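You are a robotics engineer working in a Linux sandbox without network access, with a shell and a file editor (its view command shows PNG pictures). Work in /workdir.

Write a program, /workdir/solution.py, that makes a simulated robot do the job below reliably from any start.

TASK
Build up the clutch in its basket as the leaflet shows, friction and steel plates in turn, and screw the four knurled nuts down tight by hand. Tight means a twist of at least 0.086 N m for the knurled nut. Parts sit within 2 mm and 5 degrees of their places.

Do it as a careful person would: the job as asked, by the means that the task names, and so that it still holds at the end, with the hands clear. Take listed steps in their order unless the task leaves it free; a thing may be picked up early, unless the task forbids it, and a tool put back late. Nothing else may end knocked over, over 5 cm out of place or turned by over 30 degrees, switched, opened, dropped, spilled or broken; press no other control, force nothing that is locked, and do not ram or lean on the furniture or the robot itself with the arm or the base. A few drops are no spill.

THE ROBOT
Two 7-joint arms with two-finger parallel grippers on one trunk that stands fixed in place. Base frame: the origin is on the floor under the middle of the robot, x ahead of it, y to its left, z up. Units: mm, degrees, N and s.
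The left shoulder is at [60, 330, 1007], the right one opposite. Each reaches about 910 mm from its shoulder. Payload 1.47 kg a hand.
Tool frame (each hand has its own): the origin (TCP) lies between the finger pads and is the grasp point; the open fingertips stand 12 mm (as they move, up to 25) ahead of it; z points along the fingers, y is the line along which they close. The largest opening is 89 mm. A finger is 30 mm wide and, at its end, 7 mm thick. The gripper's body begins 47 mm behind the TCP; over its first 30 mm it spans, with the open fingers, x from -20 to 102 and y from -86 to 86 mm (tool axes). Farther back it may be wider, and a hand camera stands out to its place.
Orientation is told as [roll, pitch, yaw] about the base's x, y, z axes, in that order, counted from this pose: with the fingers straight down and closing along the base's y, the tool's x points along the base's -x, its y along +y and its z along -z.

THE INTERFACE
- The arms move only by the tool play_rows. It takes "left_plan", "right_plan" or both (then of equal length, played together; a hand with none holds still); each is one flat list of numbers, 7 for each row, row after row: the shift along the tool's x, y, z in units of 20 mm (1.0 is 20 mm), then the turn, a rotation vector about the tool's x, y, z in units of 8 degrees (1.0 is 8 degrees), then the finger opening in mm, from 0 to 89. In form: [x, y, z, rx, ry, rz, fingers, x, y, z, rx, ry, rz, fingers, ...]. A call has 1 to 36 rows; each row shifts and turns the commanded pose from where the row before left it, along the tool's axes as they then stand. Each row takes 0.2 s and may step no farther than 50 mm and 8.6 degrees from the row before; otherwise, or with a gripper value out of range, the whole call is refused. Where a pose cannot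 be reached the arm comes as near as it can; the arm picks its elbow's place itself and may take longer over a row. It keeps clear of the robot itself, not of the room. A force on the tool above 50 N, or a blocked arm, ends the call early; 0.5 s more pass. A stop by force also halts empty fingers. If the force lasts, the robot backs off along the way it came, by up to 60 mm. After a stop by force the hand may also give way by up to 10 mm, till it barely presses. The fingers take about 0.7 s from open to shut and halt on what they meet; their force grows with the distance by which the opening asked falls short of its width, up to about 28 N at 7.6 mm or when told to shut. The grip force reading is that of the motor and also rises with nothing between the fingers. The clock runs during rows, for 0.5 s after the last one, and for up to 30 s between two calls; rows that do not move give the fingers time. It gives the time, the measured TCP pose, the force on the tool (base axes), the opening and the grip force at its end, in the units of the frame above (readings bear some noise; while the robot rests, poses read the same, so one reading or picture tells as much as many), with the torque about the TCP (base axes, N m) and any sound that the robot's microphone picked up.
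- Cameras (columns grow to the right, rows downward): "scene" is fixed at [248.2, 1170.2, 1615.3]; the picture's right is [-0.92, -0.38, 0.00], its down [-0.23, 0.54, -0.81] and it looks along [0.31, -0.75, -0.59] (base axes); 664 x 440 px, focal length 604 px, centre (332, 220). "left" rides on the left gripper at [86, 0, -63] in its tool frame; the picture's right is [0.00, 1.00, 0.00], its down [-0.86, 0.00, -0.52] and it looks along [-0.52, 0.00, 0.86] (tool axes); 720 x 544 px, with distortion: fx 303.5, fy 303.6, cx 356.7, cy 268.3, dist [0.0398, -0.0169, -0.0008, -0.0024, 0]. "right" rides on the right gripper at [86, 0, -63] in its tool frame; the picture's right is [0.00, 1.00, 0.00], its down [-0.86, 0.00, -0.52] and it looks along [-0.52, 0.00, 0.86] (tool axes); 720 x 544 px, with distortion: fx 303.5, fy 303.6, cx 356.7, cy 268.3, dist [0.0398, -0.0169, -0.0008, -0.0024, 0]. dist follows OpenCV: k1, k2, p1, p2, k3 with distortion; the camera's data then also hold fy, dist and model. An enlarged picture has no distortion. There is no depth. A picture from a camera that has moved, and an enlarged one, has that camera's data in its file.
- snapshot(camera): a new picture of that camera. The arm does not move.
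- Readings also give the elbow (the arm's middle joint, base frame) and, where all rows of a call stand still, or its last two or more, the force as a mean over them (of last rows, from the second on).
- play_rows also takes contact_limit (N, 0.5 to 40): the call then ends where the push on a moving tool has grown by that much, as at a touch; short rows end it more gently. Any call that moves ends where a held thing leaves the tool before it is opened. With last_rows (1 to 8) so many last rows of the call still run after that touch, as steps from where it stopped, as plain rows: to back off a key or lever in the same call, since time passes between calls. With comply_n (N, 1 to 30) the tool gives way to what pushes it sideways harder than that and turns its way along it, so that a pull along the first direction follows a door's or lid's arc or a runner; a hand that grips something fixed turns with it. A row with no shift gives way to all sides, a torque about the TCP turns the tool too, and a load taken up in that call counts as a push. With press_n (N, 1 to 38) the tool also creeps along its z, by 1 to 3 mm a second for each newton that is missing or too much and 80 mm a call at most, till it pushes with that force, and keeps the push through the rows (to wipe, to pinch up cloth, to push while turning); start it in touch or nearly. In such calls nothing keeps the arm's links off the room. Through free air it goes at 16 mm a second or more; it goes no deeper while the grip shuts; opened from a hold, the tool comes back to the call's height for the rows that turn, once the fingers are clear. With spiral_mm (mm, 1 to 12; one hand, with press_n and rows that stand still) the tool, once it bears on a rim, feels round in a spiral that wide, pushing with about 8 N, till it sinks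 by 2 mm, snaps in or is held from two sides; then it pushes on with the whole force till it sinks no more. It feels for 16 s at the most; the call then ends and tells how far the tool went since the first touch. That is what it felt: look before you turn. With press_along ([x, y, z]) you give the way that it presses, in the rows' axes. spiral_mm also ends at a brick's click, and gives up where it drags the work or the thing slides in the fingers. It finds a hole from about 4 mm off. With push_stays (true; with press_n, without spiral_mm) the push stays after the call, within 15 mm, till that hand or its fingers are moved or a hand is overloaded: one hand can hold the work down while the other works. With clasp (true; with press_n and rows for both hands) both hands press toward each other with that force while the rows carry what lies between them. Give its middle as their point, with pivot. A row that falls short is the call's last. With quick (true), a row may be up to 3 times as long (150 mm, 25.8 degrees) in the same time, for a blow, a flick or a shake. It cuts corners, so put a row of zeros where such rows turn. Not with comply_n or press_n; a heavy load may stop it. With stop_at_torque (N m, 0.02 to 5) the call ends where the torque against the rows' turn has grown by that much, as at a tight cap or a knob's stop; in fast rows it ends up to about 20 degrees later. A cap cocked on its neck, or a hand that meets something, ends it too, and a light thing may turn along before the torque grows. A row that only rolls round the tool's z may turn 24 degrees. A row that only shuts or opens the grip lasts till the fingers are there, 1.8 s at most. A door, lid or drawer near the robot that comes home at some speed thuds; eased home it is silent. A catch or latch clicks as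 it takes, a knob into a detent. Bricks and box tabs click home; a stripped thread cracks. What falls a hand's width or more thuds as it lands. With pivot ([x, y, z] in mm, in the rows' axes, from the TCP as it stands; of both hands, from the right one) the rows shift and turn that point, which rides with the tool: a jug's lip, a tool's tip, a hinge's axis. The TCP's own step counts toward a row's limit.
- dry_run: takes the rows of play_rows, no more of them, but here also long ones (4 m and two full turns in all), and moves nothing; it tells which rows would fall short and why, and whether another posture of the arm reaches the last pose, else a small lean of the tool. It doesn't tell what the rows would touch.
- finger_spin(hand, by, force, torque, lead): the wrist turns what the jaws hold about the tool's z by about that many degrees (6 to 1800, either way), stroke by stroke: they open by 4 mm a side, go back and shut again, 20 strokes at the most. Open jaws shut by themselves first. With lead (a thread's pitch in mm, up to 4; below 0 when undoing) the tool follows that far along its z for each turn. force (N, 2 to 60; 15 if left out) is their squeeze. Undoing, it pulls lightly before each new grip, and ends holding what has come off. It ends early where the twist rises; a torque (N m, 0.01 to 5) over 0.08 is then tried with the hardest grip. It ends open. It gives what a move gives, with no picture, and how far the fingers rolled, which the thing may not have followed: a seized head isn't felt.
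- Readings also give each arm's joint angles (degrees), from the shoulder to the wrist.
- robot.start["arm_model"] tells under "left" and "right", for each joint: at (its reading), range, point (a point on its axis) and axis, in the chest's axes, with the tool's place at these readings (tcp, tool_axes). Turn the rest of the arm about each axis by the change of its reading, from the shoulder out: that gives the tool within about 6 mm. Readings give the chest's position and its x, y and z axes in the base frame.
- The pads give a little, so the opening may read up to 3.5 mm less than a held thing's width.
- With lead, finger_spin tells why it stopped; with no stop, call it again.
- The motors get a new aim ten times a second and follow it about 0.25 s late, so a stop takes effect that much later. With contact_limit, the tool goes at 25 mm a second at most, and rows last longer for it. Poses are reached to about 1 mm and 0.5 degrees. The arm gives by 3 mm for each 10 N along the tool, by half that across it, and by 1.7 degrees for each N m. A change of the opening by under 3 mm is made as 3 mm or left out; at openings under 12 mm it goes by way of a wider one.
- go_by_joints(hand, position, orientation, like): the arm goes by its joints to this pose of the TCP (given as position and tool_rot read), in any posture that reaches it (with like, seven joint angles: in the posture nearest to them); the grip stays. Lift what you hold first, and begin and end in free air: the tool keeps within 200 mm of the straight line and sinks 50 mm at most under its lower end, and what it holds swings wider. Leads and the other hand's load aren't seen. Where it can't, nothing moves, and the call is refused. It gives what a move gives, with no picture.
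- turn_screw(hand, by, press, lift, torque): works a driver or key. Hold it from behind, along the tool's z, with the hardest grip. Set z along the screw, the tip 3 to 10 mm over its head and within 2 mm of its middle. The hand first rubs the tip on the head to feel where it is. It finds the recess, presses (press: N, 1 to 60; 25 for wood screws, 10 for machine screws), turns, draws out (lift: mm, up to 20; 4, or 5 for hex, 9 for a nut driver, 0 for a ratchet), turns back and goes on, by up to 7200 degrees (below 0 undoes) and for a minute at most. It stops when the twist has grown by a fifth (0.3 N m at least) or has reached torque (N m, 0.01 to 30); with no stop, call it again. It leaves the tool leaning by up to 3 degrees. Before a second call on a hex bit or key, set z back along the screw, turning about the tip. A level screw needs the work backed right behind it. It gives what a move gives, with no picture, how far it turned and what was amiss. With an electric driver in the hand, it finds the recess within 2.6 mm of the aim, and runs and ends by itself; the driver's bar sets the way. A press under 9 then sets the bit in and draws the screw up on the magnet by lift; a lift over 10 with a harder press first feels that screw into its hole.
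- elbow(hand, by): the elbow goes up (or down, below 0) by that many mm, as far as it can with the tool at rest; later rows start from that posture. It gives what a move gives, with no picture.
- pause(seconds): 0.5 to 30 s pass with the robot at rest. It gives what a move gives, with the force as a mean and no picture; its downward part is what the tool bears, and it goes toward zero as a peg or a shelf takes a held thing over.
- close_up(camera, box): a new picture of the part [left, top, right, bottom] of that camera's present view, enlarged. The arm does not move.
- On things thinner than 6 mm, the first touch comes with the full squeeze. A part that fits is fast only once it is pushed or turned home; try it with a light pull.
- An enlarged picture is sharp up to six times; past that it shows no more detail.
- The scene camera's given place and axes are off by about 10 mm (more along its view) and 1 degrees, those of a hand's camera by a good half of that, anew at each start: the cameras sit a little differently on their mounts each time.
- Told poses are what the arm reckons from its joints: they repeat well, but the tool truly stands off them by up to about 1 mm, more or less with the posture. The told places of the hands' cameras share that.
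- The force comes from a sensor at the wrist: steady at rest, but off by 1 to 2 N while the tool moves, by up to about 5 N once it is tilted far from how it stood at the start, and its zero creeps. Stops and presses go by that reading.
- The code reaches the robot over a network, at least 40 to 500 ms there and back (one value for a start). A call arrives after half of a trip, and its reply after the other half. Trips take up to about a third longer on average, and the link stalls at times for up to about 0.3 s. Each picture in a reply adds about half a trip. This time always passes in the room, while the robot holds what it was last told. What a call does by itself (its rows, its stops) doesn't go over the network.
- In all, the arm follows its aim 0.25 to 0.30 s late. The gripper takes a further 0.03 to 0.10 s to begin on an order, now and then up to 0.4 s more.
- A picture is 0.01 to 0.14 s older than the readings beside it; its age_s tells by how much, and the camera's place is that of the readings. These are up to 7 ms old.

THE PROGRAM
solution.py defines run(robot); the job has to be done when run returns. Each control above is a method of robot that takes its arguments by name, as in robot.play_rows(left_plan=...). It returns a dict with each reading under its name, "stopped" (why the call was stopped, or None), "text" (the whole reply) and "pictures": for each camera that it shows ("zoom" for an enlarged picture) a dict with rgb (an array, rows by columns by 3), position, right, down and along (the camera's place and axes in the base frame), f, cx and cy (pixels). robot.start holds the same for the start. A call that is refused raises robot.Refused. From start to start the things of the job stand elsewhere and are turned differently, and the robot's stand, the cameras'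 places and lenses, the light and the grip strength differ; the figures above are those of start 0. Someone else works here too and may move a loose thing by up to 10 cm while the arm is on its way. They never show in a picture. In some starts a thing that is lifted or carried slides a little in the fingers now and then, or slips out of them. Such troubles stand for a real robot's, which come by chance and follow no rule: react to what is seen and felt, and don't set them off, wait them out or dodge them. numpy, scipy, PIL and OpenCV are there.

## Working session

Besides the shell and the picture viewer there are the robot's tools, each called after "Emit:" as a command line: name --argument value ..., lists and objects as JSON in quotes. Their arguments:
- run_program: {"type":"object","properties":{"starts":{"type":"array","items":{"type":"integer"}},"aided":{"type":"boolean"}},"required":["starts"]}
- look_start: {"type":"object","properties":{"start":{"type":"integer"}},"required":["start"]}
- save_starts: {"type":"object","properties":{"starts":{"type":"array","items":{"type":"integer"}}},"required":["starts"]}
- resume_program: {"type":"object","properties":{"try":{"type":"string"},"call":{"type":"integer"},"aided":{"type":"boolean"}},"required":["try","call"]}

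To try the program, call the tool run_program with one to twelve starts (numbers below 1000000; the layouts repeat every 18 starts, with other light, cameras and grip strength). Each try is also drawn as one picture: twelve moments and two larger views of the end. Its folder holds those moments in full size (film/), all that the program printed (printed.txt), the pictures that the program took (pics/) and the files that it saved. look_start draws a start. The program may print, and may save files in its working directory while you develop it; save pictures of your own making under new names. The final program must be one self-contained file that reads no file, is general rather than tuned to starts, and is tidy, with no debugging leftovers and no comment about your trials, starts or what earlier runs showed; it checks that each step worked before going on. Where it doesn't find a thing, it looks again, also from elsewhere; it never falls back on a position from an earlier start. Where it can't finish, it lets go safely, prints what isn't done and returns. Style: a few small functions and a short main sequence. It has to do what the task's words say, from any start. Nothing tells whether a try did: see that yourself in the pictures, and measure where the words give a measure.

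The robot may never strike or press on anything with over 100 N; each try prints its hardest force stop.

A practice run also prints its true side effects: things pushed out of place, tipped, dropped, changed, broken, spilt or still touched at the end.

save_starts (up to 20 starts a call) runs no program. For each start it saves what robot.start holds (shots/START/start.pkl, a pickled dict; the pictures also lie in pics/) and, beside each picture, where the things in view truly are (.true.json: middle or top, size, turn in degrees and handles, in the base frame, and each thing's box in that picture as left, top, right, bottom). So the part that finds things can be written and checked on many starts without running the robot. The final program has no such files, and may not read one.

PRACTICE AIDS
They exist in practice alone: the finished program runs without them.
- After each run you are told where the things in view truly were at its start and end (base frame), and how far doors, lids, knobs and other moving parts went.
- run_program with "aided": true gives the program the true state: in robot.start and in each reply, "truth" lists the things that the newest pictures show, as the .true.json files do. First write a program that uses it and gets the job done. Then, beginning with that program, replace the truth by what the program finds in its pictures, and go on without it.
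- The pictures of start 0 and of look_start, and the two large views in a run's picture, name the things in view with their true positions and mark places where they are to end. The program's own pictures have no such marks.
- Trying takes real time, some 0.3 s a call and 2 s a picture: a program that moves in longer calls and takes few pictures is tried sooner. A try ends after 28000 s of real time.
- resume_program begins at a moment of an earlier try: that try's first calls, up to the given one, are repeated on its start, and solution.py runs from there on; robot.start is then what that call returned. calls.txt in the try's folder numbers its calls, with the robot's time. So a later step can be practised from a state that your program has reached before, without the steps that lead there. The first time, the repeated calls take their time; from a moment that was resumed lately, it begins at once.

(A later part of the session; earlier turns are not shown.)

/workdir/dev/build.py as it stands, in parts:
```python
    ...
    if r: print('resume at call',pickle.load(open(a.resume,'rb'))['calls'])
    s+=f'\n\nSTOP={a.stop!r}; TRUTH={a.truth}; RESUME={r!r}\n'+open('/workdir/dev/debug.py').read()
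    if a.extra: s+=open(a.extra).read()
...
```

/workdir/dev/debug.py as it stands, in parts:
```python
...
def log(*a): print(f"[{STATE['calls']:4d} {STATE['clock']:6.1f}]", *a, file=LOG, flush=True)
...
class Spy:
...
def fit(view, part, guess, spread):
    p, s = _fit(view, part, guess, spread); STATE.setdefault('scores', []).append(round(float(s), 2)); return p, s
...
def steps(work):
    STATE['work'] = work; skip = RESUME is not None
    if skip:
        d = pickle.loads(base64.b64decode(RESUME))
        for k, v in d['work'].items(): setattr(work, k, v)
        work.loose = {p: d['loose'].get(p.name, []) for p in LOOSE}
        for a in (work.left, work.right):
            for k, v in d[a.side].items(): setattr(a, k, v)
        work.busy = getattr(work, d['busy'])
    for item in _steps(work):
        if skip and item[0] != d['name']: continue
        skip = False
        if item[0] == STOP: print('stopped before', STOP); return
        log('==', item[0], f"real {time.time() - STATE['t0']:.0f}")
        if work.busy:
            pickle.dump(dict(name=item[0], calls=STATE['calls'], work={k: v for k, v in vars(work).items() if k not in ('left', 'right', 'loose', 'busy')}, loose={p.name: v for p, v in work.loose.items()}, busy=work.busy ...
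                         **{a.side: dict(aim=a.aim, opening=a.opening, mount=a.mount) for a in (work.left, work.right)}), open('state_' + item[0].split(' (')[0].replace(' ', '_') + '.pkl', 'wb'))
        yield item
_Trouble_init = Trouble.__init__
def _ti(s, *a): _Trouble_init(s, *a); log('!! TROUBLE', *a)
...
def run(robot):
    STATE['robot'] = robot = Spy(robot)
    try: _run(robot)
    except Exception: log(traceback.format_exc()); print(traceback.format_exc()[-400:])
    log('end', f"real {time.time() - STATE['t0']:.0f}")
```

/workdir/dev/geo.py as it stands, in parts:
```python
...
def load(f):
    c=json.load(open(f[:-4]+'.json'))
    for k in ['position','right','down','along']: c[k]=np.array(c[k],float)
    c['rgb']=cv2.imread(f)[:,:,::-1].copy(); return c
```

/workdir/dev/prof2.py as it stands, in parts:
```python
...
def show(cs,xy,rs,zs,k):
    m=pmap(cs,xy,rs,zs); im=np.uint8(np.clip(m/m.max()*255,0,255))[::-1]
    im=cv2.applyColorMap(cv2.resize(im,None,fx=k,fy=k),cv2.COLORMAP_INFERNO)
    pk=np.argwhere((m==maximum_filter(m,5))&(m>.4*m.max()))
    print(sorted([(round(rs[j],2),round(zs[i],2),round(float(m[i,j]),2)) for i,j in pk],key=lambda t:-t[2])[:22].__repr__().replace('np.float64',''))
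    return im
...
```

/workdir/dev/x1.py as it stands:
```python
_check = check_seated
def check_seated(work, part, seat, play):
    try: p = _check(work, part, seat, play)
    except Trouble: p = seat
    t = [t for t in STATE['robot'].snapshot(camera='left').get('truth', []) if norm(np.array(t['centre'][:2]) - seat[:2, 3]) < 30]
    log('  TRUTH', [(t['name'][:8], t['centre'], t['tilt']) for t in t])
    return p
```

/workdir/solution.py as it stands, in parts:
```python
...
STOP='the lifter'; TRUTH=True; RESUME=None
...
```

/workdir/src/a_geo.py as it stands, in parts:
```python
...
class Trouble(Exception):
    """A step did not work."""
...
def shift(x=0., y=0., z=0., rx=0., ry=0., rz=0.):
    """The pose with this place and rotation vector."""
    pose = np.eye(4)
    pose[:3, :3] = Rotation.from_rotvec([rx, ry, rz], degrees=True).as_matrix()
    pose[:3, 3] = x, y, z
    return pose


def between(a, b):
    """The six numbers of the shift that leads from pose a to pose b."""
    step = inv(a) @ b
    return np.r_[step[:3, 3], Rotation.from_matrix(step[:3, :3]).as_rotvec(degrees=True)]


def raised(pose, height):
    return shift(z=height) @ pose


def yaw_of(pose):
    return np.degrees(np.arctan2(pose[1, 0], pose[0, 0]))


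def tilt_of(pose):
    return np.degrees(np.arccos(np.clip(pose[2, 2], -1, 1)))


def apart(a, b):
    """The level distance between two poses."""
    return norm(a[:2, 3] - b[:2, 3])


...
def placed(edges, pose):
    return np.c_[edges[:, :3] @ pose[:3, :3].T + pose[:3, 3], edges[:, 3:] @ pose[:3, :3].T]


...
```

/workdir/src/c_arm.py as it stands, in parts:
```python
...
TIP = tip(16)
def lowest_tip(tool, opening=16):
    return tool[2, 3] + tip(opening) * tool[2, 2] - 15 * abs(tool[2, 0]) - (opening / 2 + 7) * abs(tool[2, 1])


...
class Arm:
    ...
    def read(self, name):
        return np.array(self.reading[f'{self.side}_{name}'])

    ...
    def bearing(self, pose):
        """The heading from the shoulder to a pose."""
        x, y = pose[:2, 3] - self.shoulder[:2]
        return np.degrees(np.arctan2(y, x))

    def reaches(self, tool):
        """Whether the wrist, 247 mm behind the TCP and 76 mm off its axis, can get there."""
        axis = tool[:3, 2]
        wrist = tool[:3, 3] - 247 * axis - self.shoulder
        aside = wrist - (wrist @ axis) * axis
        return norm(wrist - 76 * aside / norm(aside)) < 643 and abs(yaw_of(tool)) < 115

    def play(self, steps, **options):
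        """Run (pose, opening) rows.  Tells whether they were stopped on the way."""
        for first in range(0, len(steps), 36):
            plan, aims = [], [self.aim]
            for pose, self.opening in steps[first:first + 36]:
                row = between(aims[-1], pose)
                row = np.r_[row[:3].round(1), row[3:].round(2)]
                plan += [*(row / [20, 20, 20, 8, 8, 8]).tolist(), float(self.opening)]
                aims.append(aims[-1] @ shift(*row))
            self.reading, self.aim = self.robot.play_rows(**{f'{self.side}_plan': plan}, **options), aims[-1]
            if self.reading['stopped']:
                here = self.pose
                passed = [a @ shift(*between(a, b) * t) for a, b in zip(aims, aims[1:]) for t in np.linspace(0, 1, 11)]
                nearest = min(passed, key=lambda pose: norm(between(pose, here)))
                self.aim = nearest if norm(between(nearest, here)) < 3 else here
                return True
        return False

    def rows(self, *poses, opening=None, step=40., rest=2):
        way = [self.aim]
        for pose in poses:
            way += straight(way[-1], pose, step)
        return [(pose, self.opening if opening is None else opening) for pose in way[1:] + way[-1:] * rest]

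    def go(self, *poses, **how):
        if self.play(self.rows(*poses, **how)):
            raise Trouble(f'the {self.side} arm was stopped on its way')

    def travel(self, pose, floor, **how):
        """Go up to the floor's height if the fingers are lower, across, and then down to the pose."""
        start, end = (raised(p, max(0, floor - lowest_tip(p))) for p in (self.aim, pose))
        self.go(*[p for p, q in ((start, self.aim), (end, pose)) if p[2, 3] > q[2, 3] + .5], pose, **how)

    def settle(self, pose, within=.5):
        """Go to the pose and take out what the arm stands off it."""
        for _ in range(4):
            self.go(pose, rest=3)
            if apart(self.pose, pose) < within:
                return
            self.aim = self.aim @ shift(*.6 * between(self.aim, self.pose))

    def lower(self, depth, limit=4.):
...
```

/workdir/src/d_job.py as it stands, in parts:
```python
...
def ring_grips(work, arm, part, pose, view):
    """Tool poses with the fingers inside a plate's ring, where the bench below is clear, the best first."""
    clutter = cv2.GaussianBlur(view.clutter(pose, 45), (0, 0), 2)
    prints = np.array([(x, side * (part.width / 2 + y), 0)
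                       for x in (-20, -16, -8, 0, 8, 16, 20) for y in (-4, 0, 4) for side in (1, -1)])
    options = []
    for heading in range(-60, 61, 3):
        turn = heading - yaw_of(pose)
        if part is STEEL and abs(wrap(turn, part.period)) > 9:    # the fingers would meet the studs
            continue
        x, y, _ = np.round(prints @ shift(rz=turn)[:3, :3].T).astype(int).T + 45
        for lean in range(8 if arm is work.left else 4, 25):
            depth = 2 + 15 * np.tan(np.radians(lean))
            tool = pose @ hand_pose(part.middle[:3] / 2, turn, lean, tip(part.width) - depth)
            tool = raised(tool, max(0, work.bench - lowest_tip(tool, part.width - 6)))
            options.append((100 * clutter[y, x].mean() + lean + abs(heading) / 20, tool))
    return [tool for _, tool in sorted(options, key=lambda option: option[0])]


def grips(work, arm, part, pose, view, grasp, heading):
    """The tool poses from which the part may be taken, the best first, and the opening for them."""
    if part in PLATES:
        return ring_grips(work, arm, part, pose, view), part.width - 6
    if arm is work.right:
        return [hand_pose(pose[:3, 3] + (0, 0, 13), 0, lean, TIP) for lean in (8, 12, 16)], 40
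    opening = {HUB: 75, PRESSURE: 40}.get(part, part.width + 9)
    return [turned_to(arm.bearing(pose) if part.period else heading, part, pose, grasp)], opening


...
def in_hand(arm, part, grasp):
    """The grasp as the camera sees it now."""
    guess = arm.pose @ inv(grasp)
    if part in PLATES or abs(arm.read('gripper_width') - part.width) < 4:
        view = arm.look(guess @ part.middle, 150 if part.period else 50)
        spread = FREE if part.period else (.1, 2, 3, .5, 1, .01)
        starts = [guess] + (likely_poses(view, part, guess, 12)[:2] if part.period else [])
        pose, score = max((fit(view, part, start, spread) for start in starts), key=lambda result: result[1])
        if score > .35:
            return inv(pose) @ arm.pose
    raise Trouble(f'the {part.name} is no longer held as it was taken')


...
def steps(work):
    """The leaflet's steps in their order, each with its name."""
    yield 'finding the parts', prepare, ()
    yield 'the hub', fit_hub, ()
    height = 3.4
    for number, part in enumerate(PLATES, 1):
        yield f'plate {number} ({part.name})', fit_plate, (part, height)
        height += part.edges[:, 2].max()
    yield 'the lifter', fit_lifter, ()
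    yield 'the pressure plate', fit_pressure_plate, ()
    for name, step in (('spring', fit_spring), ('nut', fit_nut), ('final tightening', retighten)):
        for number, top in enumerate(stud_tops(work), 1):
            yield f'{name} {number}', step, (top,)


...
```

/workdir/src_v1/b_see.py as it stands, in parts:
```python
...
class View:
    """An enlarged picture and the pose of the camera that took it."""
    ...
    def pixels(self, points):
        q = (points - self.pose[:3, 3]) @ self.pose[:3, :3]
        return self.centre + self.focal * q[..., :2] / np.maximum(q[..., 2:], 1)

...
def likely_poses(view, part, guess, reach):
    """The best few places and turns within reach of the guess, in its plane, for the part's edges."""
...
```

```bash
cd /workdir; sed -n '/== plate 1/,$p' runs/024_start1/log.txt | grep -v "settle\|jaws" | cut -c1-210
```

```text
[  63  114.1] == plate 1 (friction plate) real 134
[  65  117.9]   spot v24 friction plate [array([618.32, 361.69, 749.31,  22.19,   0.  ])] off [ 0.24 -0.44  0.53] [0.93]
[  67  122.7]    l lower [22.0] -> 0.1 [616.6 361.3 766.2   0.2   8.2] err [ 0.48 -0.35  0.12] F [ 0.3 -0.1  0.1] w 57.2 0.0
[  73  130.5]   in_hand v25 friction plate [785.57 159.51 854.14  -0.21   0.27] moved(tool) [-0.16  0.03 -2.07  0.25  0.02] [0.55, 0.72] w 71.6 truth [785.0, 159.0, 856.0] yaw -90.0 tilt 0
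[  75  134.5]    l lower [9.6] -> 0.0 [784.7 160.3 821.  -22.2   8.1] err [0.36 0.63 0.02] F [ 0.4 -0.1 -0.1] w 71.6 0.1
[  79  140.2]   spot v26 friction plate [array([785.06, 160.24, 780.21,  -0.09,   0.13])] off [-0.49  0.69  1.04] [0.79]
[  80  140.2]   TRUTH [('clutch h', [785.0, 160.0, 805.0], 0), ('friction', [785.0, 160.0, 782.0], 0)]
[  80  140.2] == plate 2 (steel plate) real 163
[  82  143.9]   spot v27 steel plate [array([684.07, -59.53, 748.73, -11.87,   0.  ])] off [0.9  0.14 0.85] [1.0]
[  84  148.8]    l lower [22.0] -> -0.6 [681.5 -58.4 766.  -18.1   8.1] err [-0.22  0.4  -0.63] F [0.2 0.  0.7] w 50.0 0.1
[  90  156.5]   in_hand v28 steel plate [784.95 161.91 854.53  -0.67   1.79] moved(tool) [-0.23 -2.1  -2.97  1.76 -0.29] [0.62, 0.62] w 62.8 truth [785.0, 161.0, 856.0] yaw -91.0 tilt 2
[  92  160.6]    l lower [8.5] -> -0.4 [784.1  157.3  821.9   -6.3    6.44] err [ 0.28 -0.49 -0.41] F [0.2 0.  0.2] w 62.8 0.1
[  96  166.5]   spot v29 steel plate [array([785.61, 159.34, 782.7 , 146.7 ,   0.  ])] off [ 0.06 -0.2   0.53] [0.94]
[  97  166.5]   TRUTH [('clutch h', [785.0, 159.0, 805.0], 0), ('friction', [785.0, 159.0, 782.0], 0), ('steel pl', [786.0, 159.0, 784.0], 0)]
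[  97  166.5] == plate 3 (friction plate) real 197
[  99  170.8]   spot v30 friction plate [array([618.11, 501.72, 749.23,  22.17,   0.  ])] off [-0.82  0.09 -0.03] [0.92]
[ 101  175.6]    l lower [22.0] -> 0.1 [616.1 502.2 766.2   0.2   8. ] err [0.15 0.44 0.15] F [ 0.1 -0.3  0.6] w 57.2 0.1
[ 107  184.2]   in_hand v31 friction plate [786.31 160.52 854.25  -0.33   0.31] moved(tool) [ 0.17 -0.9  -2.32  0.17  0.07] [0.54, 0.74] w 71.2 truth [786.0, 160.0, 856.0] yaw -90.0 tilt 0
[ 109  188.4]    l lower [9.3] -> -0.1 [784.  159.7 820.9 -22.3   7.8] err [ 0.29 -0.15 -0.02] F [0.3 0.  0.3] w 71.2 0.1
[ 113  194.0]   spot v32 friction plate [array([785.67, 160.15, 785.2 ,  -0.42,   0.1 ])] off [0.12 0.61 1.03] [0.8]
[ 114  194.0]   TRUTH [('clutch h', [785.0, 159.0, 805.0], 0), ('friction', [785.0, 159.0, 782.0], 0), ('steel pl', [786.0, 159.0, 784.0], 0), ('friction', [786.0, 160.0, 787.0], 0)]
[ 114  194.0] == plate 4 (steel plate) real 232
[ 117  201.0]   spot v33 steel plate [array([ 639.14, -192.15,  747.91,    2.83,    0.  ])] off [-0.49  0.45 -0.23] [1.0]
[ 119  205.9]    r lower [22.0] -> -0.4 [ 637.6 -191.3  766.6  -21.1    4.1] err [-0.39  0.39 -0.47] F [ 0.1  0.9 -0.1] w 50.0 0.1
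[ 125  213.0]   in_hand v34 steel plate [683.42 -60.32 853.98   6.71   0.53] moved(tool) [ 0.12  0.88 -2.36  0.62  0.69] [0.59, 0.58] w 63.6 truth [683.0, -60.0, 856.0] yaw -84.0 tilt 1
[ 127  217.6]    STOP stopped in row 4 (right hand): the force on the tool changed by as much as was asked; the commanded pose now lies on the row's line, as far along as t
[ 127  217.6]    r lower [13.0, 3.0] -> 2.3 [682.8  -57.8  764.2  -18.4    4.46] err [0.06 0.   0.1 ] F [0.3 0.7 0.2] w 63.6 0.1
[ 132  229.0]   spot v35 steel plate [array([684.98, -61.15, 748.6 ,   5.96,   0.  ])] off [ 0.74 -1.7  -0.12] [1.0]
[ 134  233.9]    l lower [22.0] -> -0.6 [682.3 -59.3 765.9 -18.1   7.8] err [-0.39  1.15 -0.57] F [ 0.1 -0.1  0.6] w 50.0 0.1
[ 140  241.8]   in_hand v36 steel plate [784.32 159.74 853.83  30.18   1.27] moved(tool) [-0.45  0.41 -2.92  1.33  0.6 ] [0.64, 0.65] w 62.8 truth [784.0, 159.0, 855.0] yaw -60.0 tilt 1
[ 144  249.1]    l lower [8.0] -> 0.1 [783.6  160.5  822.2    5.2    6.42] err [ 0.16 -0.15  0.04] F [0.1 0.  0.1] w 62.8 0.0
[ 148  255.1]   spot v37 steel plate [array([784.93, 159.69, 787.77, 147.82,   0.  ])] off [-0.62  0.15  0.6 ] [0.94]
[ 149  255.1]   TRUTH [('clutch h', [785.0, 159.0, 805.0], 0), ('friction', [785.0, 159.0, 782.0], 0), ('steel pl', [786.0, 159.0, 784.0], 0), ('friction', [786.0, 160.0, 787.0], 0), ('steel pl', [785.0, 160.0,
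[ 149  255.1] == plate 5 (friction plate) real 311
[ 151  258.5]   spot v38 friction plate [array([762.41, 361.55, 749.04,  22.2 ,   0.  ])] off [0.52 0.38 0.08] [0.9]
[ 153  263.2]    l lower [22.0] -> -0.0 [759.9 361.2 765.8   0.    8. ] err [-0.28 -0.38  0.  ] F [0.1 0.  0.4] w 56.8 0.2
[ 159  270.6]   in_hand v39 friction plate [784.94 159.42 853.56  44.5    0.32] moved(tool) [-0.92  0.   -1.27  0.11 -0.27] [0.48, 0.65] w 71.2 truth [785.0, 159.0, 855.0] yaw -45.0 tilt 0
[ 161  274.9]    l lower [9.3] -> 0.2 [784.3  158.5  821.2   22.6    8.11] err [-0.05 -0.46  0.2 ] F [ 0.3 -0.2  0.3] w 71.2 0.0
[ 165  281.0]   spot v40 friction plate [array([785.57, 159.69, 790.7 ,  -0.45,   0.07])] off [0.02 0.15 1.53] [0.88]
[ 166  281.0]   TRUTH [('clutch h', [785.0, 159.0, 805.0], 0), ('friction', [785.0, 159.0, 782.0], 0), ('steel pl', [786.0, 159.0, 784.0], 0), ('friction', [786.0, 160.0, 787.0], 0), ('steel pl', [785.0, 160.0,
[ 166  281.0] == plate 6 (steel plate) real 351
[ 169  288.7]   spot v41 steel plate [array([ 820.23, -105.17,  748.01,  -13.07,    0.  ])] off [ 0.42 -0.73  0.26] [1.0]
[ 171  293.7]    STOP stopped in row 7 (right hand): the force on the tool changed by as much as was asked; the commanded pose now lies on the row's line, as far along as t
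[ 171  293.7]    r lower [22.0] -> 1.0 [ 815.7 -103.5  767.1  -17.5   22.1] err [0.13 0.18 0.1 ] F [0.  0.7 0.7] w 49.2 0.0
[ 177  300.6]   in_hand v42 steel plate [683.23 -59.91 853.42 -13.08   0.78] moved(tool) [-0.2  -0.42 -1.81  0.78 -0.01] [0.67, 0.66] w 63.6 truth [683.0, -60.0, 855.0] yaw -74.0 tilt 1
[ 180  306.9]    STOP stopped in row 5 (right hand): the force on the tool changed by as much as was asked; the commanded pose now lies on the row's line, as far along as t
[ 180  306.9]    r lower [13.0, 3.0] -> 2.1 [680.2 -59.1 765.1 -17.8  23.1] err [ 0.22 -0.7  -0.01] F [0.1 0.7 0.1] w 64.0 0.1
[ 185  318.6]   spot v43 steel plate [array([684.73, -60.01, 748.69, -13.87,   0.  ])] off [ 0.75 -0.31 -0.03] [1.0]
[ 187  323.5]    l lower [22.0] -> 1.2 [681.4 -60.6 767.8 -18.2   8.2] err [-1.06 -1.32  1.21] F [ 0.1 -0.3  0.7] w 50.0 0.1
[ 193  331.2]   in_hand v44 steel plate [785.12 158.73 854.66  -0.72   1.3 ] moved(tool) [-0.12 -0.34 -2.01  1.3  -0.35] [0.63, 0.63] w 62.8 truth [785.0, 158.0, 856.0] yaw -61.0 tilt 1
[ 197  338.6]    l lower [9.6] -> -0.2 [782.5  157.2  822.8   -4.3    8.64] err [-0.16 -0.19 -0.2 ] F [-0.1 -0.1  0.2] w 62.8 0.0
[ 201  344.3]   spot v45 steel plate [array([785.19, 159.54, 793.17, 149.08,   0.  ])] off [-0.35 -0.01  1.  ] [0.96]
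[ 202  344.3]   TRUTH [('clutch h', [785.0, 159.0, 805.0], 0), ('friction', [785.0, 159.0, 782.0], 0), ('steel pl', [786.0, 159.0, 784.0], 0), ('friction', [786.0, 160.0, 787.0], 0), ('steel pl', [785.0, 160.0,
[ 202  344.3] == plate 7 (friction plate) real 429
[ 204  348.4]   spot v46 friction plate [array([762.14, 501.53, 749.2 ,  22.16,   0.  ])] off [-0.56  0.62  0.22] [0.9]
[ 206  353.1]    STOP stopped in row 7 (left hand): the force on the tool changed by as much as was asked; the commanded pose now lies on the row's line, as far along as th
[ 206  353.1]    l lower [22.0] -> 0.1 [760.6 501.6 766.1  -0.2   8. ] err [0.6  0.03 0.11] F [ 0.1 -0.1  0.7] w 56.8 0.1
[ 212  361.4]   in_hand v47 friction plate [784.67 159.41 852.42  44.57   2.87] moved(tool) [ 0.28 -0.12 -1.4   2.97  0.11] [0.49, 0.49] w 71.2 truth [784.0, 159.0, 855.0] yaw -46.0 tilt 0
[ 213  363.4]    TEXT left hand out of reach, approached as far as the arm can: row 1 (row 1: the arm is stretched; short by 27.0 mm and 2.0 degrees)
[ 215  366.6]    TEXT left hand out of reach, approached as far as the arm can: row 1 (row 1: the arm is stretched; short by 7.0 mm and 1.0 degrees)
[ 217  370.2]    TEXT left hand out of reach, approached as far as the arm can: row 1 (row 1: the arm is stretched; short by 6.0 mm and 1.0 degrees)
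[ 217  370.2]    l lower [13.4] -> 15.3 [782.2 159.7 835.7  22.    5.9] err [-1.09  0.19 15.31] F [0.  0.3 0.3] w 71.2 0.1
[ 220  374.5]    TEXT left hand out of reach, approached as far as the arm can: row 1 (row 1: the arm is stretched; short by 20.0 mm and 0.0 degrees)
[ 221  374.5]   spot v48 friction plate [array([784.54, 159.95, 795.57,  -0.35,   0.3 ])] off [-1.01  0.4   1.4 ] [0.76]
[ 222  374.5]   TRUTH [('clutch h', [785.0, 159.0, 805.0], 0), ('friction', [785.0, 159.0, 782.0], 0), ('steel pl', [786.0, 159.0, 784.0], 0), ('friction', [786.0, 160.0, 787.0], 0), ('steel pl', [785.0, 160.0,
[ 223  376.4]    TEXT left hand out of reach, approached as far as the arm can: row 1 (row 1: the arm is stretched; short by 30.0 mm and 0.0 degrees)
[ 223  376.4] end real 471
```

```bash
cd /workdir; for s in 2 8 16; do echo "--- $s"; grep -n "TEXT" runs/024_start$s/log.txt | cut -c1-170; done; sed -n '/== plate 4/,$p' runs/024_start2/log.txt | cut -c1-200; sed -n 125,140p runs/024_start2/calls.txt | cut -c1-420; tail -n 12 runs/024_start16/log.txt | cut -c1-200;  sed -n 100,106p runs/024_start16/calls.txt | cut -c1-420
```

```text
--- 2
88:[ 117  205.7]    TEXT left hand out of reach, approached as far as the arm can: row 3 (row 3: joint 4 at its end (1 is at the shoulder); short by 24.0 mm and 1.0 degre
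97:[ 133  233.2]    TEXT left hand out of reach, approached as far as the arm can: row 2 (row 2: joint 4 at its end (1 is at the shoulder); short by 38.0 mm and 2.0 degre
99:[ 135  235.0]    TEXT left hand out of reach, approached as far as the arm can: row 1 (row 1: the arm is stretched; short by 19.0 mm and 3.0 degrees)
102:[ 137  238.4]    TEXT left hand out of reach, approached as far as the arm can: row 1 (row 1: the arm is stretched; short by 5.0 mm and 0.0 degrees)
--- 8
81:[ 111  166.5]    TEXT left hand out of reach, approached as far as the arm can: row 1 (row 1: the arm is stretched; short by 16.0 mm and 1.0 degrees)
82:[ 112  167.4]    TEXT left hand out of reach, approached as far as the arm can: row 1 (row 1: the arm is stretched; short by 8.0 mm and 1.0 degrees)
83:[ 114  170.2]    TEXT left hand out of reach, approached as far as the arm can: row 1 (row 1: the arm is stretched; short by 5.0 mm and 1.0 degrees)
87:[ 118  177.0]    TEXT left hand out of reach, approached as far as the arm can: row 2 (row 2: the arm is stretched; short by 23.0 mm and 0.0 degrees)
91:[ 121  178.1]    TEXT left hand out of reach, approached as far as the arm can: row 1 (row 1: the arm is stretched; short by 28.0 mm and 0.0 degrees)
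99:[ 138  203.2]    TEXT left hand out of reach, approached as far as the arm can: row 1 (row 1: the arm is stretched; short by 36.0 mm and 1.0 degrees)
101:[ 140  204.2]    TEXT left hand out of reach, approached as far as the arm can: row 1 (row 1: the arm is stretched; short by 21.0 mm and 6.0 degrees)
105:[ 142  207.0]    TEXT left hand out of reach, approached as far as the arm can: row 1 (row 1: the arm is stretched; short by 19.0 mm and 0.0 degrees)
--- 16
74:[  97  174.7]    TEXT left hand out of reach, approached as far as the arm can: row 2 (row 2: the arm is stretched; short by 10.0 mm and 0.0 degrees)
[ 116  203.7] == plate 4 (steel plate) real 242
[ 117  205.7]    TEXT left hand out of reach, approached as far as the arm can: row 3 (row 3: joint 4 at its end (1 is at the shoulder); short by 24.0 mm and 1.0 degrees)
[ 119  208.4]   spot v32 steel plate [array([ 632.9 , -205.74,  748.57,  -14.49,    0.  ])] off [-0.06 -0.68  0.07] [1.0]
[ 121  213.9]    r lower [22.0] -> 0.2 [ 631.9 -204.9  767.9   -5.9    4. ] err [0.22 0.67 0.15] F [-0.2 -0.9  0.3] w 49.9 0.1
[ 122  215.6]    r jaws [63.0] -> 63.6 [ 631.9 -204.9  767.9   -5.9    4. ] err [0.22 0.67 0.15] F [-0.4 -0.8 -0.2] w 63.6 0.1
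[ 127  220.8]   in_hand v33 steel plate [643.7  -64.22 854.76 -14.33   0.65] moved(tool) [ 0.42  0.86 -2.76  0.72  0.16] [0.69, 0.69] w 63.6 truth [642.0, -63.0, 855.0] yaw -74.0 tilt 1
[ 128  223.8]    r settle [0.8] -> None [643.1  -61.8  774.8   -6.3    3.42] err [0.22 0.44 0.68] F [-0.4 -0.1  0.2] w 63.6 0.2
[ 129  225.5]    STOP stopped in row 5 (right hand): the force on the tool changed by as much as was asked; the commanded pose now lies on the row's line, as far along as t
[ 129  225.5]    r lower [13.0, 3.0] -> 4.5 [643.4  -61.1  765.6   -6.2    3.31] err [0.49 1.11 0.19] F [-0.3 -0.1  0.8] w 63.6 0.1
[ 130  227.1]    r jaws [49.0] -> 49.3 [644.1 -61.3 768.   -6.2   3.6] err [1.19 0.91 2.59] F [-1.1 -0.6  3.6] w 49.3 0.1
[ 133  233.2]    TEXT left hand out of reach, approached as far as the arm can: row 2 (row 2: joint 4 at its end (1 is at the shoulder); short by 38.0 mm and 2.0 degrees)
[ 134  233.2]   spot v34 steel plate [array([642.55, -61.86, 748.19, -14.01,   0.  ])] off [-1.8   1.83  0.6 ] [0.81]
[ 135  235.0]    TEXT left hand out of reach, approached as far as the arm can: row 1 (row 1: the arm is stretched; short by 19.0 mm and 3.0 degrees)
[ 136  237.3]    l lower [22.0] -> 128.2 [760.2 133.7 894.2 -19.1   4.9] err [120.08 195.3  128.18] F [-0.4 -0.2  0.1] w 50.4 0.0
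[ 136  237.3] !! TROUBLE the fingers met something above the steel plate
[ 137  238.4]    TEXT left hand out of reach, approached as far as the arm can: row 1 (row 1: the arm is stretched; short by 5.0 mm and 0.0 degrees)
[ 137  238.4] end real 283
125 220.8 s play_rows
126 221.2 s close_up
127 221.7 s snapshot
128 223.8 s play_rows
129 225.5 s play_rows
130 227.1 s play_rows
131 228.5 s play_rows
132 232.0 s play_rows
133 233.2 s play_rows
134 233.5 s close_up
135 235.0 s play_rows
136 237.3 s play_rows
137 238.4 s play_rows
[  92  165.4]   in_hand v28 steel plate [784.56 159.97 854.33  -0.47   2.03] moved(tool) [ 0.3  -1.26 -2.19  2.03 -0.47] [0.63, 0.63] w 62.7 truth [784.0, 160.0, 855.0] yaw -90.0 tilt 2
[  93  168.1]    l settle [0.8] -> None [782.1  157.7  830.9   -7.7    5.94] err [-0.17 -0.48  0.14] F [ 0.5 -0.3 -0.3] w 62.7 0.1
[  94  169.7]    l lower [8.9] -> -0.3 [782.5  157.6  821.6   -7.7    5.94] err [ 0.21 -0.58 -0.31] F [ 0.4  0.1 -0.2] w 62.7 0.0
[  95  171.8]    l jaws [49.0] -> 49.3 [782.6  157.9  822.4   -7.7    6.04] err [ 0.31 -0.28  0.49] F [1.1 0.7 1.7] w 49.3 0.0
[  97  174.7]    TEXT left hand out of reach, approached as far as the arm can: row 2 (row 2: the arm is stretched; short by 10.0 mm and 0.0 degrees)
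[  98  174.7]   spot v29 steel plate [array([785.1 , 159.28, 782.93, -15.88,   0.  ])] off [0.58 0.01 1.08] [0.75]
[  99  174.7]   TRUTH [('clutch h', [785.0, 159.0, 805.0], 0), ('friction', [785.0, 160.0, 782.0], 0), ('steel pl', [785.0, 159.0, 784.0], 0)]
[  99  174.7] == plate 3 (friction plate) real 203
[ 101  179.6]   spot v30 friction plate [array([601.01, 504.45, 748.91, -21.62,   0.  ])] off [ 0.18 -0.52  0.79] [0.82]
[ 103  184.4]    l lower [22.0] -> 11.6 [611.8  478.   777.3    5.4    2.57] err [ 13.01 -26.4   11.58] F [0.4 0.  0.4] w 57.2 0.1
[ 103  184.4] !! TROUBLE the fingers met something above the friction plate
[ 104  188.1] end real 213
100 179.6 s play_rows
101 179.8 s close_up
102 182.1 s play_rows
103 184.4 s play_rows
104 188.1 s play_rows
```

```bash
cd /workdir; cat > dev/off2.py <<'E'
import pickle,re,glob,time
exec(open('/workdir/src/a_geo.py').read()+open('/workdir/src/b_see.py').read()+open('/workdir/src/c_arm.py').read()+open('/workdir/src/d_job.py').read())
np.set_printoptions(precision=2,suppress=True,linewidth=200)
def view(run,n):
    d=pickle.load(open(f'/workdir/runs/{run}/v{n:03d}.pkl','rb')); P=d['pose']
    v=View(dict(position=P[:3,3],right=P[:3,0],down=P[:3,1],along=P[:3,2],f=d['focal'],cx=d['centre'][0],cy=d['centre'][1],rgb=cv2.imread(f'/workdir/runs/{run}/v{n:03d}.jpg')[:,:,::-1]),np.eye(4))
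    v.tool=d['tool']; v.width=d['width']; v.told=d['told']; return v
def v6(M): return np.r_[M[:3,3],yaw_of(M),tilt_of(M)]
def draw(v,part,poses,im=None,col=(0,0,255)):
    im=v.rgb[:,:,::-1].copy() if im is None else im
    for p in poses:
        for u in v.pixels(placed(part.edges,p)[:,:3]): cv2.circle(im,tuple(np.clip(u*16,-1e5,1e5).astype(int).tolist()),12,col,-1,cv2.LINE_AA,4)
    return im
def sheet(ims,cols):
    ims=[cv2.copyMakeBorder(i[:546,:720],0,546-min(546,i.shape[0]),0,720-min(720,i.shape[1]),0) for i in ims]
    while len(ims)%cols: ims.append(ims[0]*0)
    im=np.vstack([np.hstack(ims[i:i+cols]) for i in range(0,len(ims),cols)])
    if im.shape[1]>1700: im=cv2.resize(im,None,fx=1700/im.shape[1],fy=1700/im.shape[1],interpolation=cv2.INTER_AREA)
    cv2.imwrite('/workdir/dev/show.png',im)
E
grep -h "in_hand" runs/024_start*/log.txt | grep -v hub | sed 's/.*in_hand//' | awk '{print}' | cut -c1-190; grep -h -A1 "spot v.*plate" runs/024_start*/log.txt | grep -B1 TRUTH | grep spot | sed 's/.*spot//' | cut -c1-150
```

```text
 v25 friction plate [785.57 159.51 854.14  -0.21   0.27] moved(tool) [-0.16  0.03 -2.07  0.25  0.02] [0.55, 0.72] w 71.6 truth [785.0, 159.0, 856.0] yaw -90.0 tilt 0
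 v28 steel plate [784.95 161.91 854.53  -0.67   1.79] moved(tool) [-0.23 -2.1  -2.97  1.76 -0.29] [0.62, 0.62] w 62.8 truth [785.0, 161.0, 856.0] yaw -91.0 tilt 2
 v31 friction plate [786.31 160.52 854.25  -0.33   0.31] moved(tool) [ 0.17 -0.9  -2.32  0.17  0.07] [0.54, 0.74] w 71.2 truth [786.0, 160.0, 856.0] yaw -90.0 tilt 0
 v34 steel plate [683.42 -60.32 853.98   6.71   0.53] moved(tool) [ 0.12  0.88 -2.36  0.62  0.69] [0.59, 0.58] w 63.6 truth [683.0, -60.0, 856.0] yaw -84.0 tilt 1
 v36 steel plate [784.32 159.74 853.83  30.18   1.27] moved(tool) [-0.45  0.41 -2.92  1.33  0.6 ] [0.64, 0.65] w 62.8 truth [784.0, 159.0, 855.0] yaw -60.0 tilt 1
 v39 friction plate [784.94 159.42 853.56  44.5    0.32] moved(tool) [-0.92  0.   -1.27  0.11 -0.27] [0.48, 0.65] w 71.2 truth [785.0, 159.0, 855.0] yaw -45.0 tilt 0
 v42 steel plate [683.23 -59.91 853.42 -13.08   0.78] moved(tool) [-0.2  -0.42 -1.81  0.78 -0.01] [0.67, 0.66] w 63.6 truth [683.0, -60.0, 855.0] yaw -74.0 tilt 1
 v44 steel plate [785.12 158.73 854.66  -0.72   1.3 ] moved(tool) [-0.12 -0.34 -2.01  1.3  -0.35] [0.63, 0.63] w 62.8 truth [785.0, 158.0, 856.0] yaw -61.0 tilt 1
 v47 friction plate [784.67 159.41 852.42  44.57   2.87] moved(tool) [ 0.28 -0.12 -1.4   2.97  0.11] [0.49, 0.49] w 71.2 truth [784.0, 159.0, 855.0] yaw -46.0 tilt 0
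 v25 friction plate [782.8  158.64 854.87  -0.88   0.26] moved(tool) [-0.23 -0.85 -2.78  0.15 -0.32] [0.45, 0.66] w 71.9 truth [783.0, 159.0, 856.0] yaw -46.0 tilt 0
 v28 steel plate [784.56 159.97 854.33  -0.47   2.03] moved(tool) [ 0.3  -1.26 -2.19  2.03 -0.47] [0.63, 0.63] w 62.7 truth [784.0, 160.0, 855.0] yaw -90.0 tilt 2
 v25 friction plate [783.28 161.05 853.97   0.17   0.4 ] moved(tool) [-0.58  0.01 -2.14  0.37  0.07] [0.47, 0.68] w 71.9 truth [784.0, 160.0, 856.0] yaw -90.0 tilt 0
 v28 steel plate [783.12 161.27 851.74  -0.83   0.34] moved(tool) [-0.72 -0.55 -0.36  0.34 -0.73] [0.7, 0.7] w 62.5 truth [784.0, 160.0, 854.0] yaw -91.0 tilt 0
 v31 friction plate [782.64 160.7  852.03  -0.45   1.83] moved(tool) [-1.4  -0.1  -0.86  2.1  -0.21] [0.47, 0.51] w 70.8 truth [783.0, 160.0, 856.0] yaw -90.0 tilt 0
 v33 steel plate [643.7  -64.22 854.76 -14.33   0.65] moved(tool) [ 0.42  0.86 -2.76  0.72  0.16] [0.69, 0.69] w 63.6 truth [642.0, -63.0, 855.0] yaw -74.0 tilt 1
 v25 friction plate [783.75 158.95 852.96  -0.5    0.37] moved(tool) [ 0.39 -0.62 -2.38  0.18 -0.17] [0.47, 0.69] w 72.0 truth [784.0, 160.0, 856.0] yaw -45.0 tilt 0
 v28 steel plate [783.92 160.67 853.57  -0.97   1.31] moved(tool) [-0.18 -2.18 -2.23  1.11 -0.49] [0.66, 0.67] w 62.7 truth [784.0, 162.0, 856.0] yaw -91.0 tilt 1
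 v31 friction plate [784.91 159.96 852.84  -0.58   0.58] moved(tool) [ 0.93 -0.59 -2.    0.17 -0.25] [0.69, 0.69] w 70.8 truth [785.0, 161.0, 856.0] yaw -45.0 tilt 1
 v34 steel plate [654.66 -76.5  852.91  15.35   0.57] moved(tool) [ 0.15 -0.02 -2.14  0.7   0.49] [0.63, 0.63] w 63.6 truth [653.0, -76.0, 854.0] yaw -74.0 tilt 1
 v36 steel plate [785.4  158.55 853.15  30.76   1.9 ] moved(tool) [ 0.63  0.5  -2.08  2.    0.83] [0.62, 0.62] w 62.1 truth [785.0, 159.0, 855.0] yaw -59.0 tilt 2
 v39 friction plate [784.75 159.05 853.3   -0.54   0.45] moved(tool) [ 0.52 -0.76 -2.23  0.35 -0.31] [0.49, 0.67] w 70.8 truth [785.0, 160.0, 856.0] yaw -45.0 tilt 0
 v42 steel plate [654.6  -76.58 851.23  -5.4    1.69] moved(tool) [-0.85 -0.45  0.42  1.69 -1.43] [0.67, 0.68] w 62.7 truth [653.0, -76.0, 852.0] yaw -65.0 tilt 2
 v44 steel plate [786.1  159.21 854.83  -0.93   2.24] moved(tool) [ 0.9  -1.53 -2.85  2.25 -0.35] [0.65, 0.66] w 62.1 truth [786.0, 160.0, 857.0] yaw -61.0 tilt 2
 v47 friction plate [787.29 158.25 854.11  -2.     1.61] moved(tool) [ 2.75  0.45 -1.    1.85 -1.64] [0.71, 0.52] w 70.8 truth [787.0, 159.0, 857.0] yaw -47.0 tilt 2
 v25 friction plate [785.93 159.66 854.37  -0.97   1.12] moved(tool) [ 0.26  1.13 -0.33  1.22 -0.75] [0.41, 0.44] w 71.8 truth [785.0, 158.0, 857.0] yaw -46.0 tilt 2
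 v28 steel plate [784.66 162.11 854.19  -0.96   0.88] moved(tool) [-0.46 -1.49 -0.86  0.93 -0.86] [0.6, 0.59] w 62.5 truth [785.0, 161.0, 856.0] yaw -91.0 tilt 1
 v31 friction plate [785.59 160.7  853.76  -0.67   1.28] moved(tool) [-0.13  0.17 -0.43  1.28 -0.61] [0.45, 0.45] w 72.2 truth [786.0, 160.0, 857.0] yaw -45.0 tilt 2
 v34 steel plate [591.24 -78.53 854.93  -2.49   1.21] moved(tool) [ 0.85 -0.39 -2.96  1.22  0.73] [0.67, 0.67] w 63.6 truth [591.0, -79.0, 856.0] yaw -63.0 tilt 1
 v36 steel plate [784.85 159.37 855.25   0.05   0.93] moved(tool) [-0.79  1.4  -1.03  0.97  0.61] [0.58, 0.58] w 62.5 truth [785.0, 158.0, 857.0] yaw -60.0 tilt 1
 v39 friction plate [785.28 160.46 855.22  -0.65   1.44] moved(tool) [-0.18 -0.32 -0.77  1.44 -0.34] [0.47, 0.45] w 71.8 truth [785.0, 159.0, 859.0] yaw -45.0 tilt 1
 v25 friction plate [785.54 158.44 852.79   0.35   0.19] moved(tool) [ 0.16 -0.17 -2.07  0.25  0.37] [0.51, 0.72] w 72.0 truth [785.0, 159.0, 855.0] yaw -45.0 tilt 0
 v28 steel plate [785.85 160.07 853.06  -0.32   1.77] moved(tool) [-0.38 -1.48 -2.05  1.89 -0.33] [0.7, 0.7] w 62.4 truth [785.0, 161.0, 854.0] yaw -90.0 tilt 2
 v31 friction plate [785.29 158.66 853.06  -0.09   2.67] moved(tool) [ 0.47  0.27 -1.48  2.64  0.  ] [0.52, 0.51] w 70.7 truth [785.0, 160.0, 856.0] yaw -45.0 tilt 0
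 v34 steel plate [676.76 -63.7  852.12   6.34   1.8 ] moved(tool) [ 0.48  0.93 -1.63  1.49  0.58] [0.46, 0.46] w 63.7 truth [676.0, -64.0, 856.0] yaw -84.0 tilt 1
 v26 friction plate [array([785.06, 160.24, 780.21,  -0.09,   0.13])] off [-0.49  0.69  1.04] [0.79]
 v29 steel plate [array([785.61, 159.34, 782.7 , 146.7 ,   0.  ])] off [ 0.06 -0.2   0.53] [0.94]
 v32 friction plate [array([785.67, 160.15, 785.2 ,  -0.42,   0.1 ])] off [0.12 0.61 1.03] [0.8]
 v37 steel plate [array([784.93, 159.69, 787.77, 147.82,   0.  ])] off [-0.62  0.15  0.6 ] [0.94]
 v40 friction plate [array([785.57, 159.69, 790.7 ,  -0.45,   0.07])] off [0.02 0.15 1.53] [0.88]
 v45 steel plate [array([785.19, 159.54, 793.17, 149.08,   0.  ])] off [-0.35 -0.01  1.  ] [0.96]
 v48 friction plate [array([784.54, 159.95, 795.57,  -0.35,   0.3 ])] off [-1.01  0.4   1.4 ] [0.76]
 v26 friction plate [array([784.85, 159.24, 780.45,  -0.19,   0.06])] off [ 0.33 -0.03  1.59] [0.75]
 v29 steel plate [array([785.1 , 159.28, 782.93, -15.88,   0.  ])] off [0.58 0.01 1.08] [0.75]
 v26 friction plate [array([783.95, 160.22, 779.36,  -0.3 ,   0.13])] off [0.01 0.24 1.5 ] [0.84]
 v29 steel plate [array([784.05, 159.96, 781.62, 103.25,   0.  ])] off [ 0.11 -0.03  0.76] [1.0]
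 v26 friction plate [array([784.59, 158.52, 778.91,  -0.18,   0.14])] off [0.11 0.18 1.03] [0.83]
 v29 steel plate [array([784.7 , 158.23, 781.6 ,  91.97,   0.  ])] off [ 0.22 -0.11  0.72] [1.0]
 v32 friction plate [array([784.72, 158.56, 783.79,  -0.18,   0.19])] off [0.24 0.22 0.9 ] [0.82]
 v37 steel plate [array([784.85, 158.81, 786.94, -40.19,   0.  ])] off [0.37 0.47 1.06] [0.97]
 v40 friction plate [array([784.82, 158.49, 789.3 ,  -0.05,   0.31])] off [0.35 0.16 1.42] [0.93]
 v45 steel plate [array([784.8 , 158.23, 791.92, -59.84,   0.  ])] off [ 0.33 -0.11  1.03] [0.99]
 v48 friction plate [array([784.34, 158.28, 794.7 ,   0.04,   0.2 ])] off [-0.14 -0.06  1.82] [0.93]
 v26 friction plate [array([785.34, 160.53, 780.32,  -0.17,   0.1 ])] off [-0.18 -0.05  1.45] [0.78]
 v29 steel plate [array([785.1 , 160.88, 782.38, 116.62,   0.  ])] off [-0.42  0.3   0.5 ] [0.97]
 v32 friction plate [array([784.98, 160.71, 785.32,   0.4 ,   0.15])] off [-0.55  0.13  1.45] [0.73]
 v37 steel plate [array([785.24, 160.27, 787.61, 117.94,   0.  ])] off [-0.28 -0.31  0.74] [0.94]
 v40 friction plate [array([784.88, 160.53, 790.66,  -0.29,   0.19])] off [-0.65 -0.05  1.79] [0.75]
 v26 friction plate [array([785.72, 158.28, 779.78,   0.15,   0.08])] off [-0.09 -0.16  1.23] [0.88]
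 v29 steel plate [array([785.67, 157.98, 782.28, 171.29,   0.  ])] off [-0.14 -0.45  0.74] [0.96]
 v32 friction plate [array([785.  , 159.33, 784.76,   0.1 ,   0.16])] off [-0.81  0.89  1.22] [0.57]
```

```bash
cd /workdir; python3 - <<'E'
p='src/c_arm.py'; s=open(p).read()
s=s.replace("""        return norm(wrist - 76 * aside / norm(aside)) < 643 and abs(yaw_of(tool)) < 115
""","""        return norm(wrist - 76 * aside / norm(aside)) < 640 and abs(yaw_of(tool)) < 115

    def within_reach(self, tool):
        \"\"\"The pose, leaning away from the shoulder by as much more as it takes to reach it.\"\"\"
        tips = shift(*(tool @ shift(z=TIP))[:3, 3], rz=self.bearing(tool))
        leaning = [tips @ shift(ry=-more) @ inv(tips) @ tool for more in np.arange(0, 20, .5)]
        return next(filter(self.reaches, leaning), tool)
""")
s=s.replace("""            if self.reading['stopped']:
                here""","""            if self.reading['stopped'] or 'out of reach' in self.reading['text']:
                here""")
a=s.index("    def go(self"); b=s.index("    def travel")
s=s[:a]+'''    def go(self, *poses, rest=2, **how):
        """Move through free air.  After a longer rest, the aim is drawn toward where the arm really is."""
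        if self.play(self.rows(*map(self.within_reach, poses), rest=rest, **how)):
            raise Trouble(f'the {self.side} arm was stopped on its way')
        if rest > 2:
            self.aim = self.aim @ shift(*.6 * between(self.aim, self.pose))

'''+s[b:]
s=s.replace("""            self.go(pose, rest=3)
            if apart(self.pose, pose) < within:
                return
            self.aim = self.aim @ shift(*.6 * between(self.aim, self.pose))
""","""            self.go(pose, rest=3)
            if apart(self.pose, self.within_reach(pose)) < within:
                return
""")
open(p,'w').write(s)

p='src/d_job.py'; s=open(p).read()
s=s.replace("range(8 if arm is work.left else 4, 25)","range(10 if arm is work.left else 4, 25)")
s=s.replace("lowest_tip(tool, part.width - 6)))","lowest_tip(tool, part.width - 11)))")
s=s.replace("view), part.width - 6","view), part.width - 11")
s=s.replace("""        starts = [guess] + (likely_poses(view, part, guess, 12)[:2] if part.period else [])
        pose, score = max((fit(view, part, start, spread) for start in starts), key=lambda result: result[1])
        if score > .35:
            return inv(pose) @ arm.pose
""","""        starts = [guess] + (likely_poses(view, part, guess, 12)[:1] if part.period else [])
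        fits = [fit(view, part, raised(start, up), spread) for start in starts for up in (0, 2, 4)]
        pose, score = max(fits, key=lambda result: result[1])
        if score > .35:
            aside = between(arm.pose, pose)[1]    # fingers let a thing go midway between them
            return inv(pose) @ arm.pose @ shift(y=aside)
""")
s=s.replace("    height = 3.4\n","    height = 4.4\n")
open(p,'w').write(s)
E
sed -n '/^def steps/,$p' dev/debug.py | head -5; python3 - <<'E'
import re
p='/workdir/dev/debug.py'; s=open(p).read()
s=s.replace("""        d = pickle.loads(base64.b64decode(RESUME))
""","""        d = pickle.loads(base64.b64decode(RESUME)); STATE['calls'] = d['calls']
""")
s=s.replace("""    STATE['robot'] = robot = Spy(robot)
""","""    STATE['robot'] = robot = Spy(robot)
    if RESUME is not None: robot.start = {**robot.start, 'chest position': [0, 0, 1007]}
""")
s=s.replace("""        if item[0] == STOP: print('stopped before', STOP); return
        log('==', item[0], f"real {time.time() - STATE['t0']:.0f}")
""","""        log('==', item[0], f"real {time.time() - STATE['t0']:.0f}")
""").replace("""'.pkl', 'wb'))
        yield item""","""'.pkl', 'wb'))
        if item[0] == STOP: print('stopped before', STOP); return
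        yield item""")
open(p,'w').write(s)
E
python3 dev/build.py --stop "nut 1" --truth --extra dev/x1.py
```

```text
def steps(work):
    STATE['work'] = work; skip = RESUME is not None
    if skip:
        d = pickle.loads(base64.b64decode(RESUME))
        for k, v in d['work'].items(): setattr(work, k, v)
```

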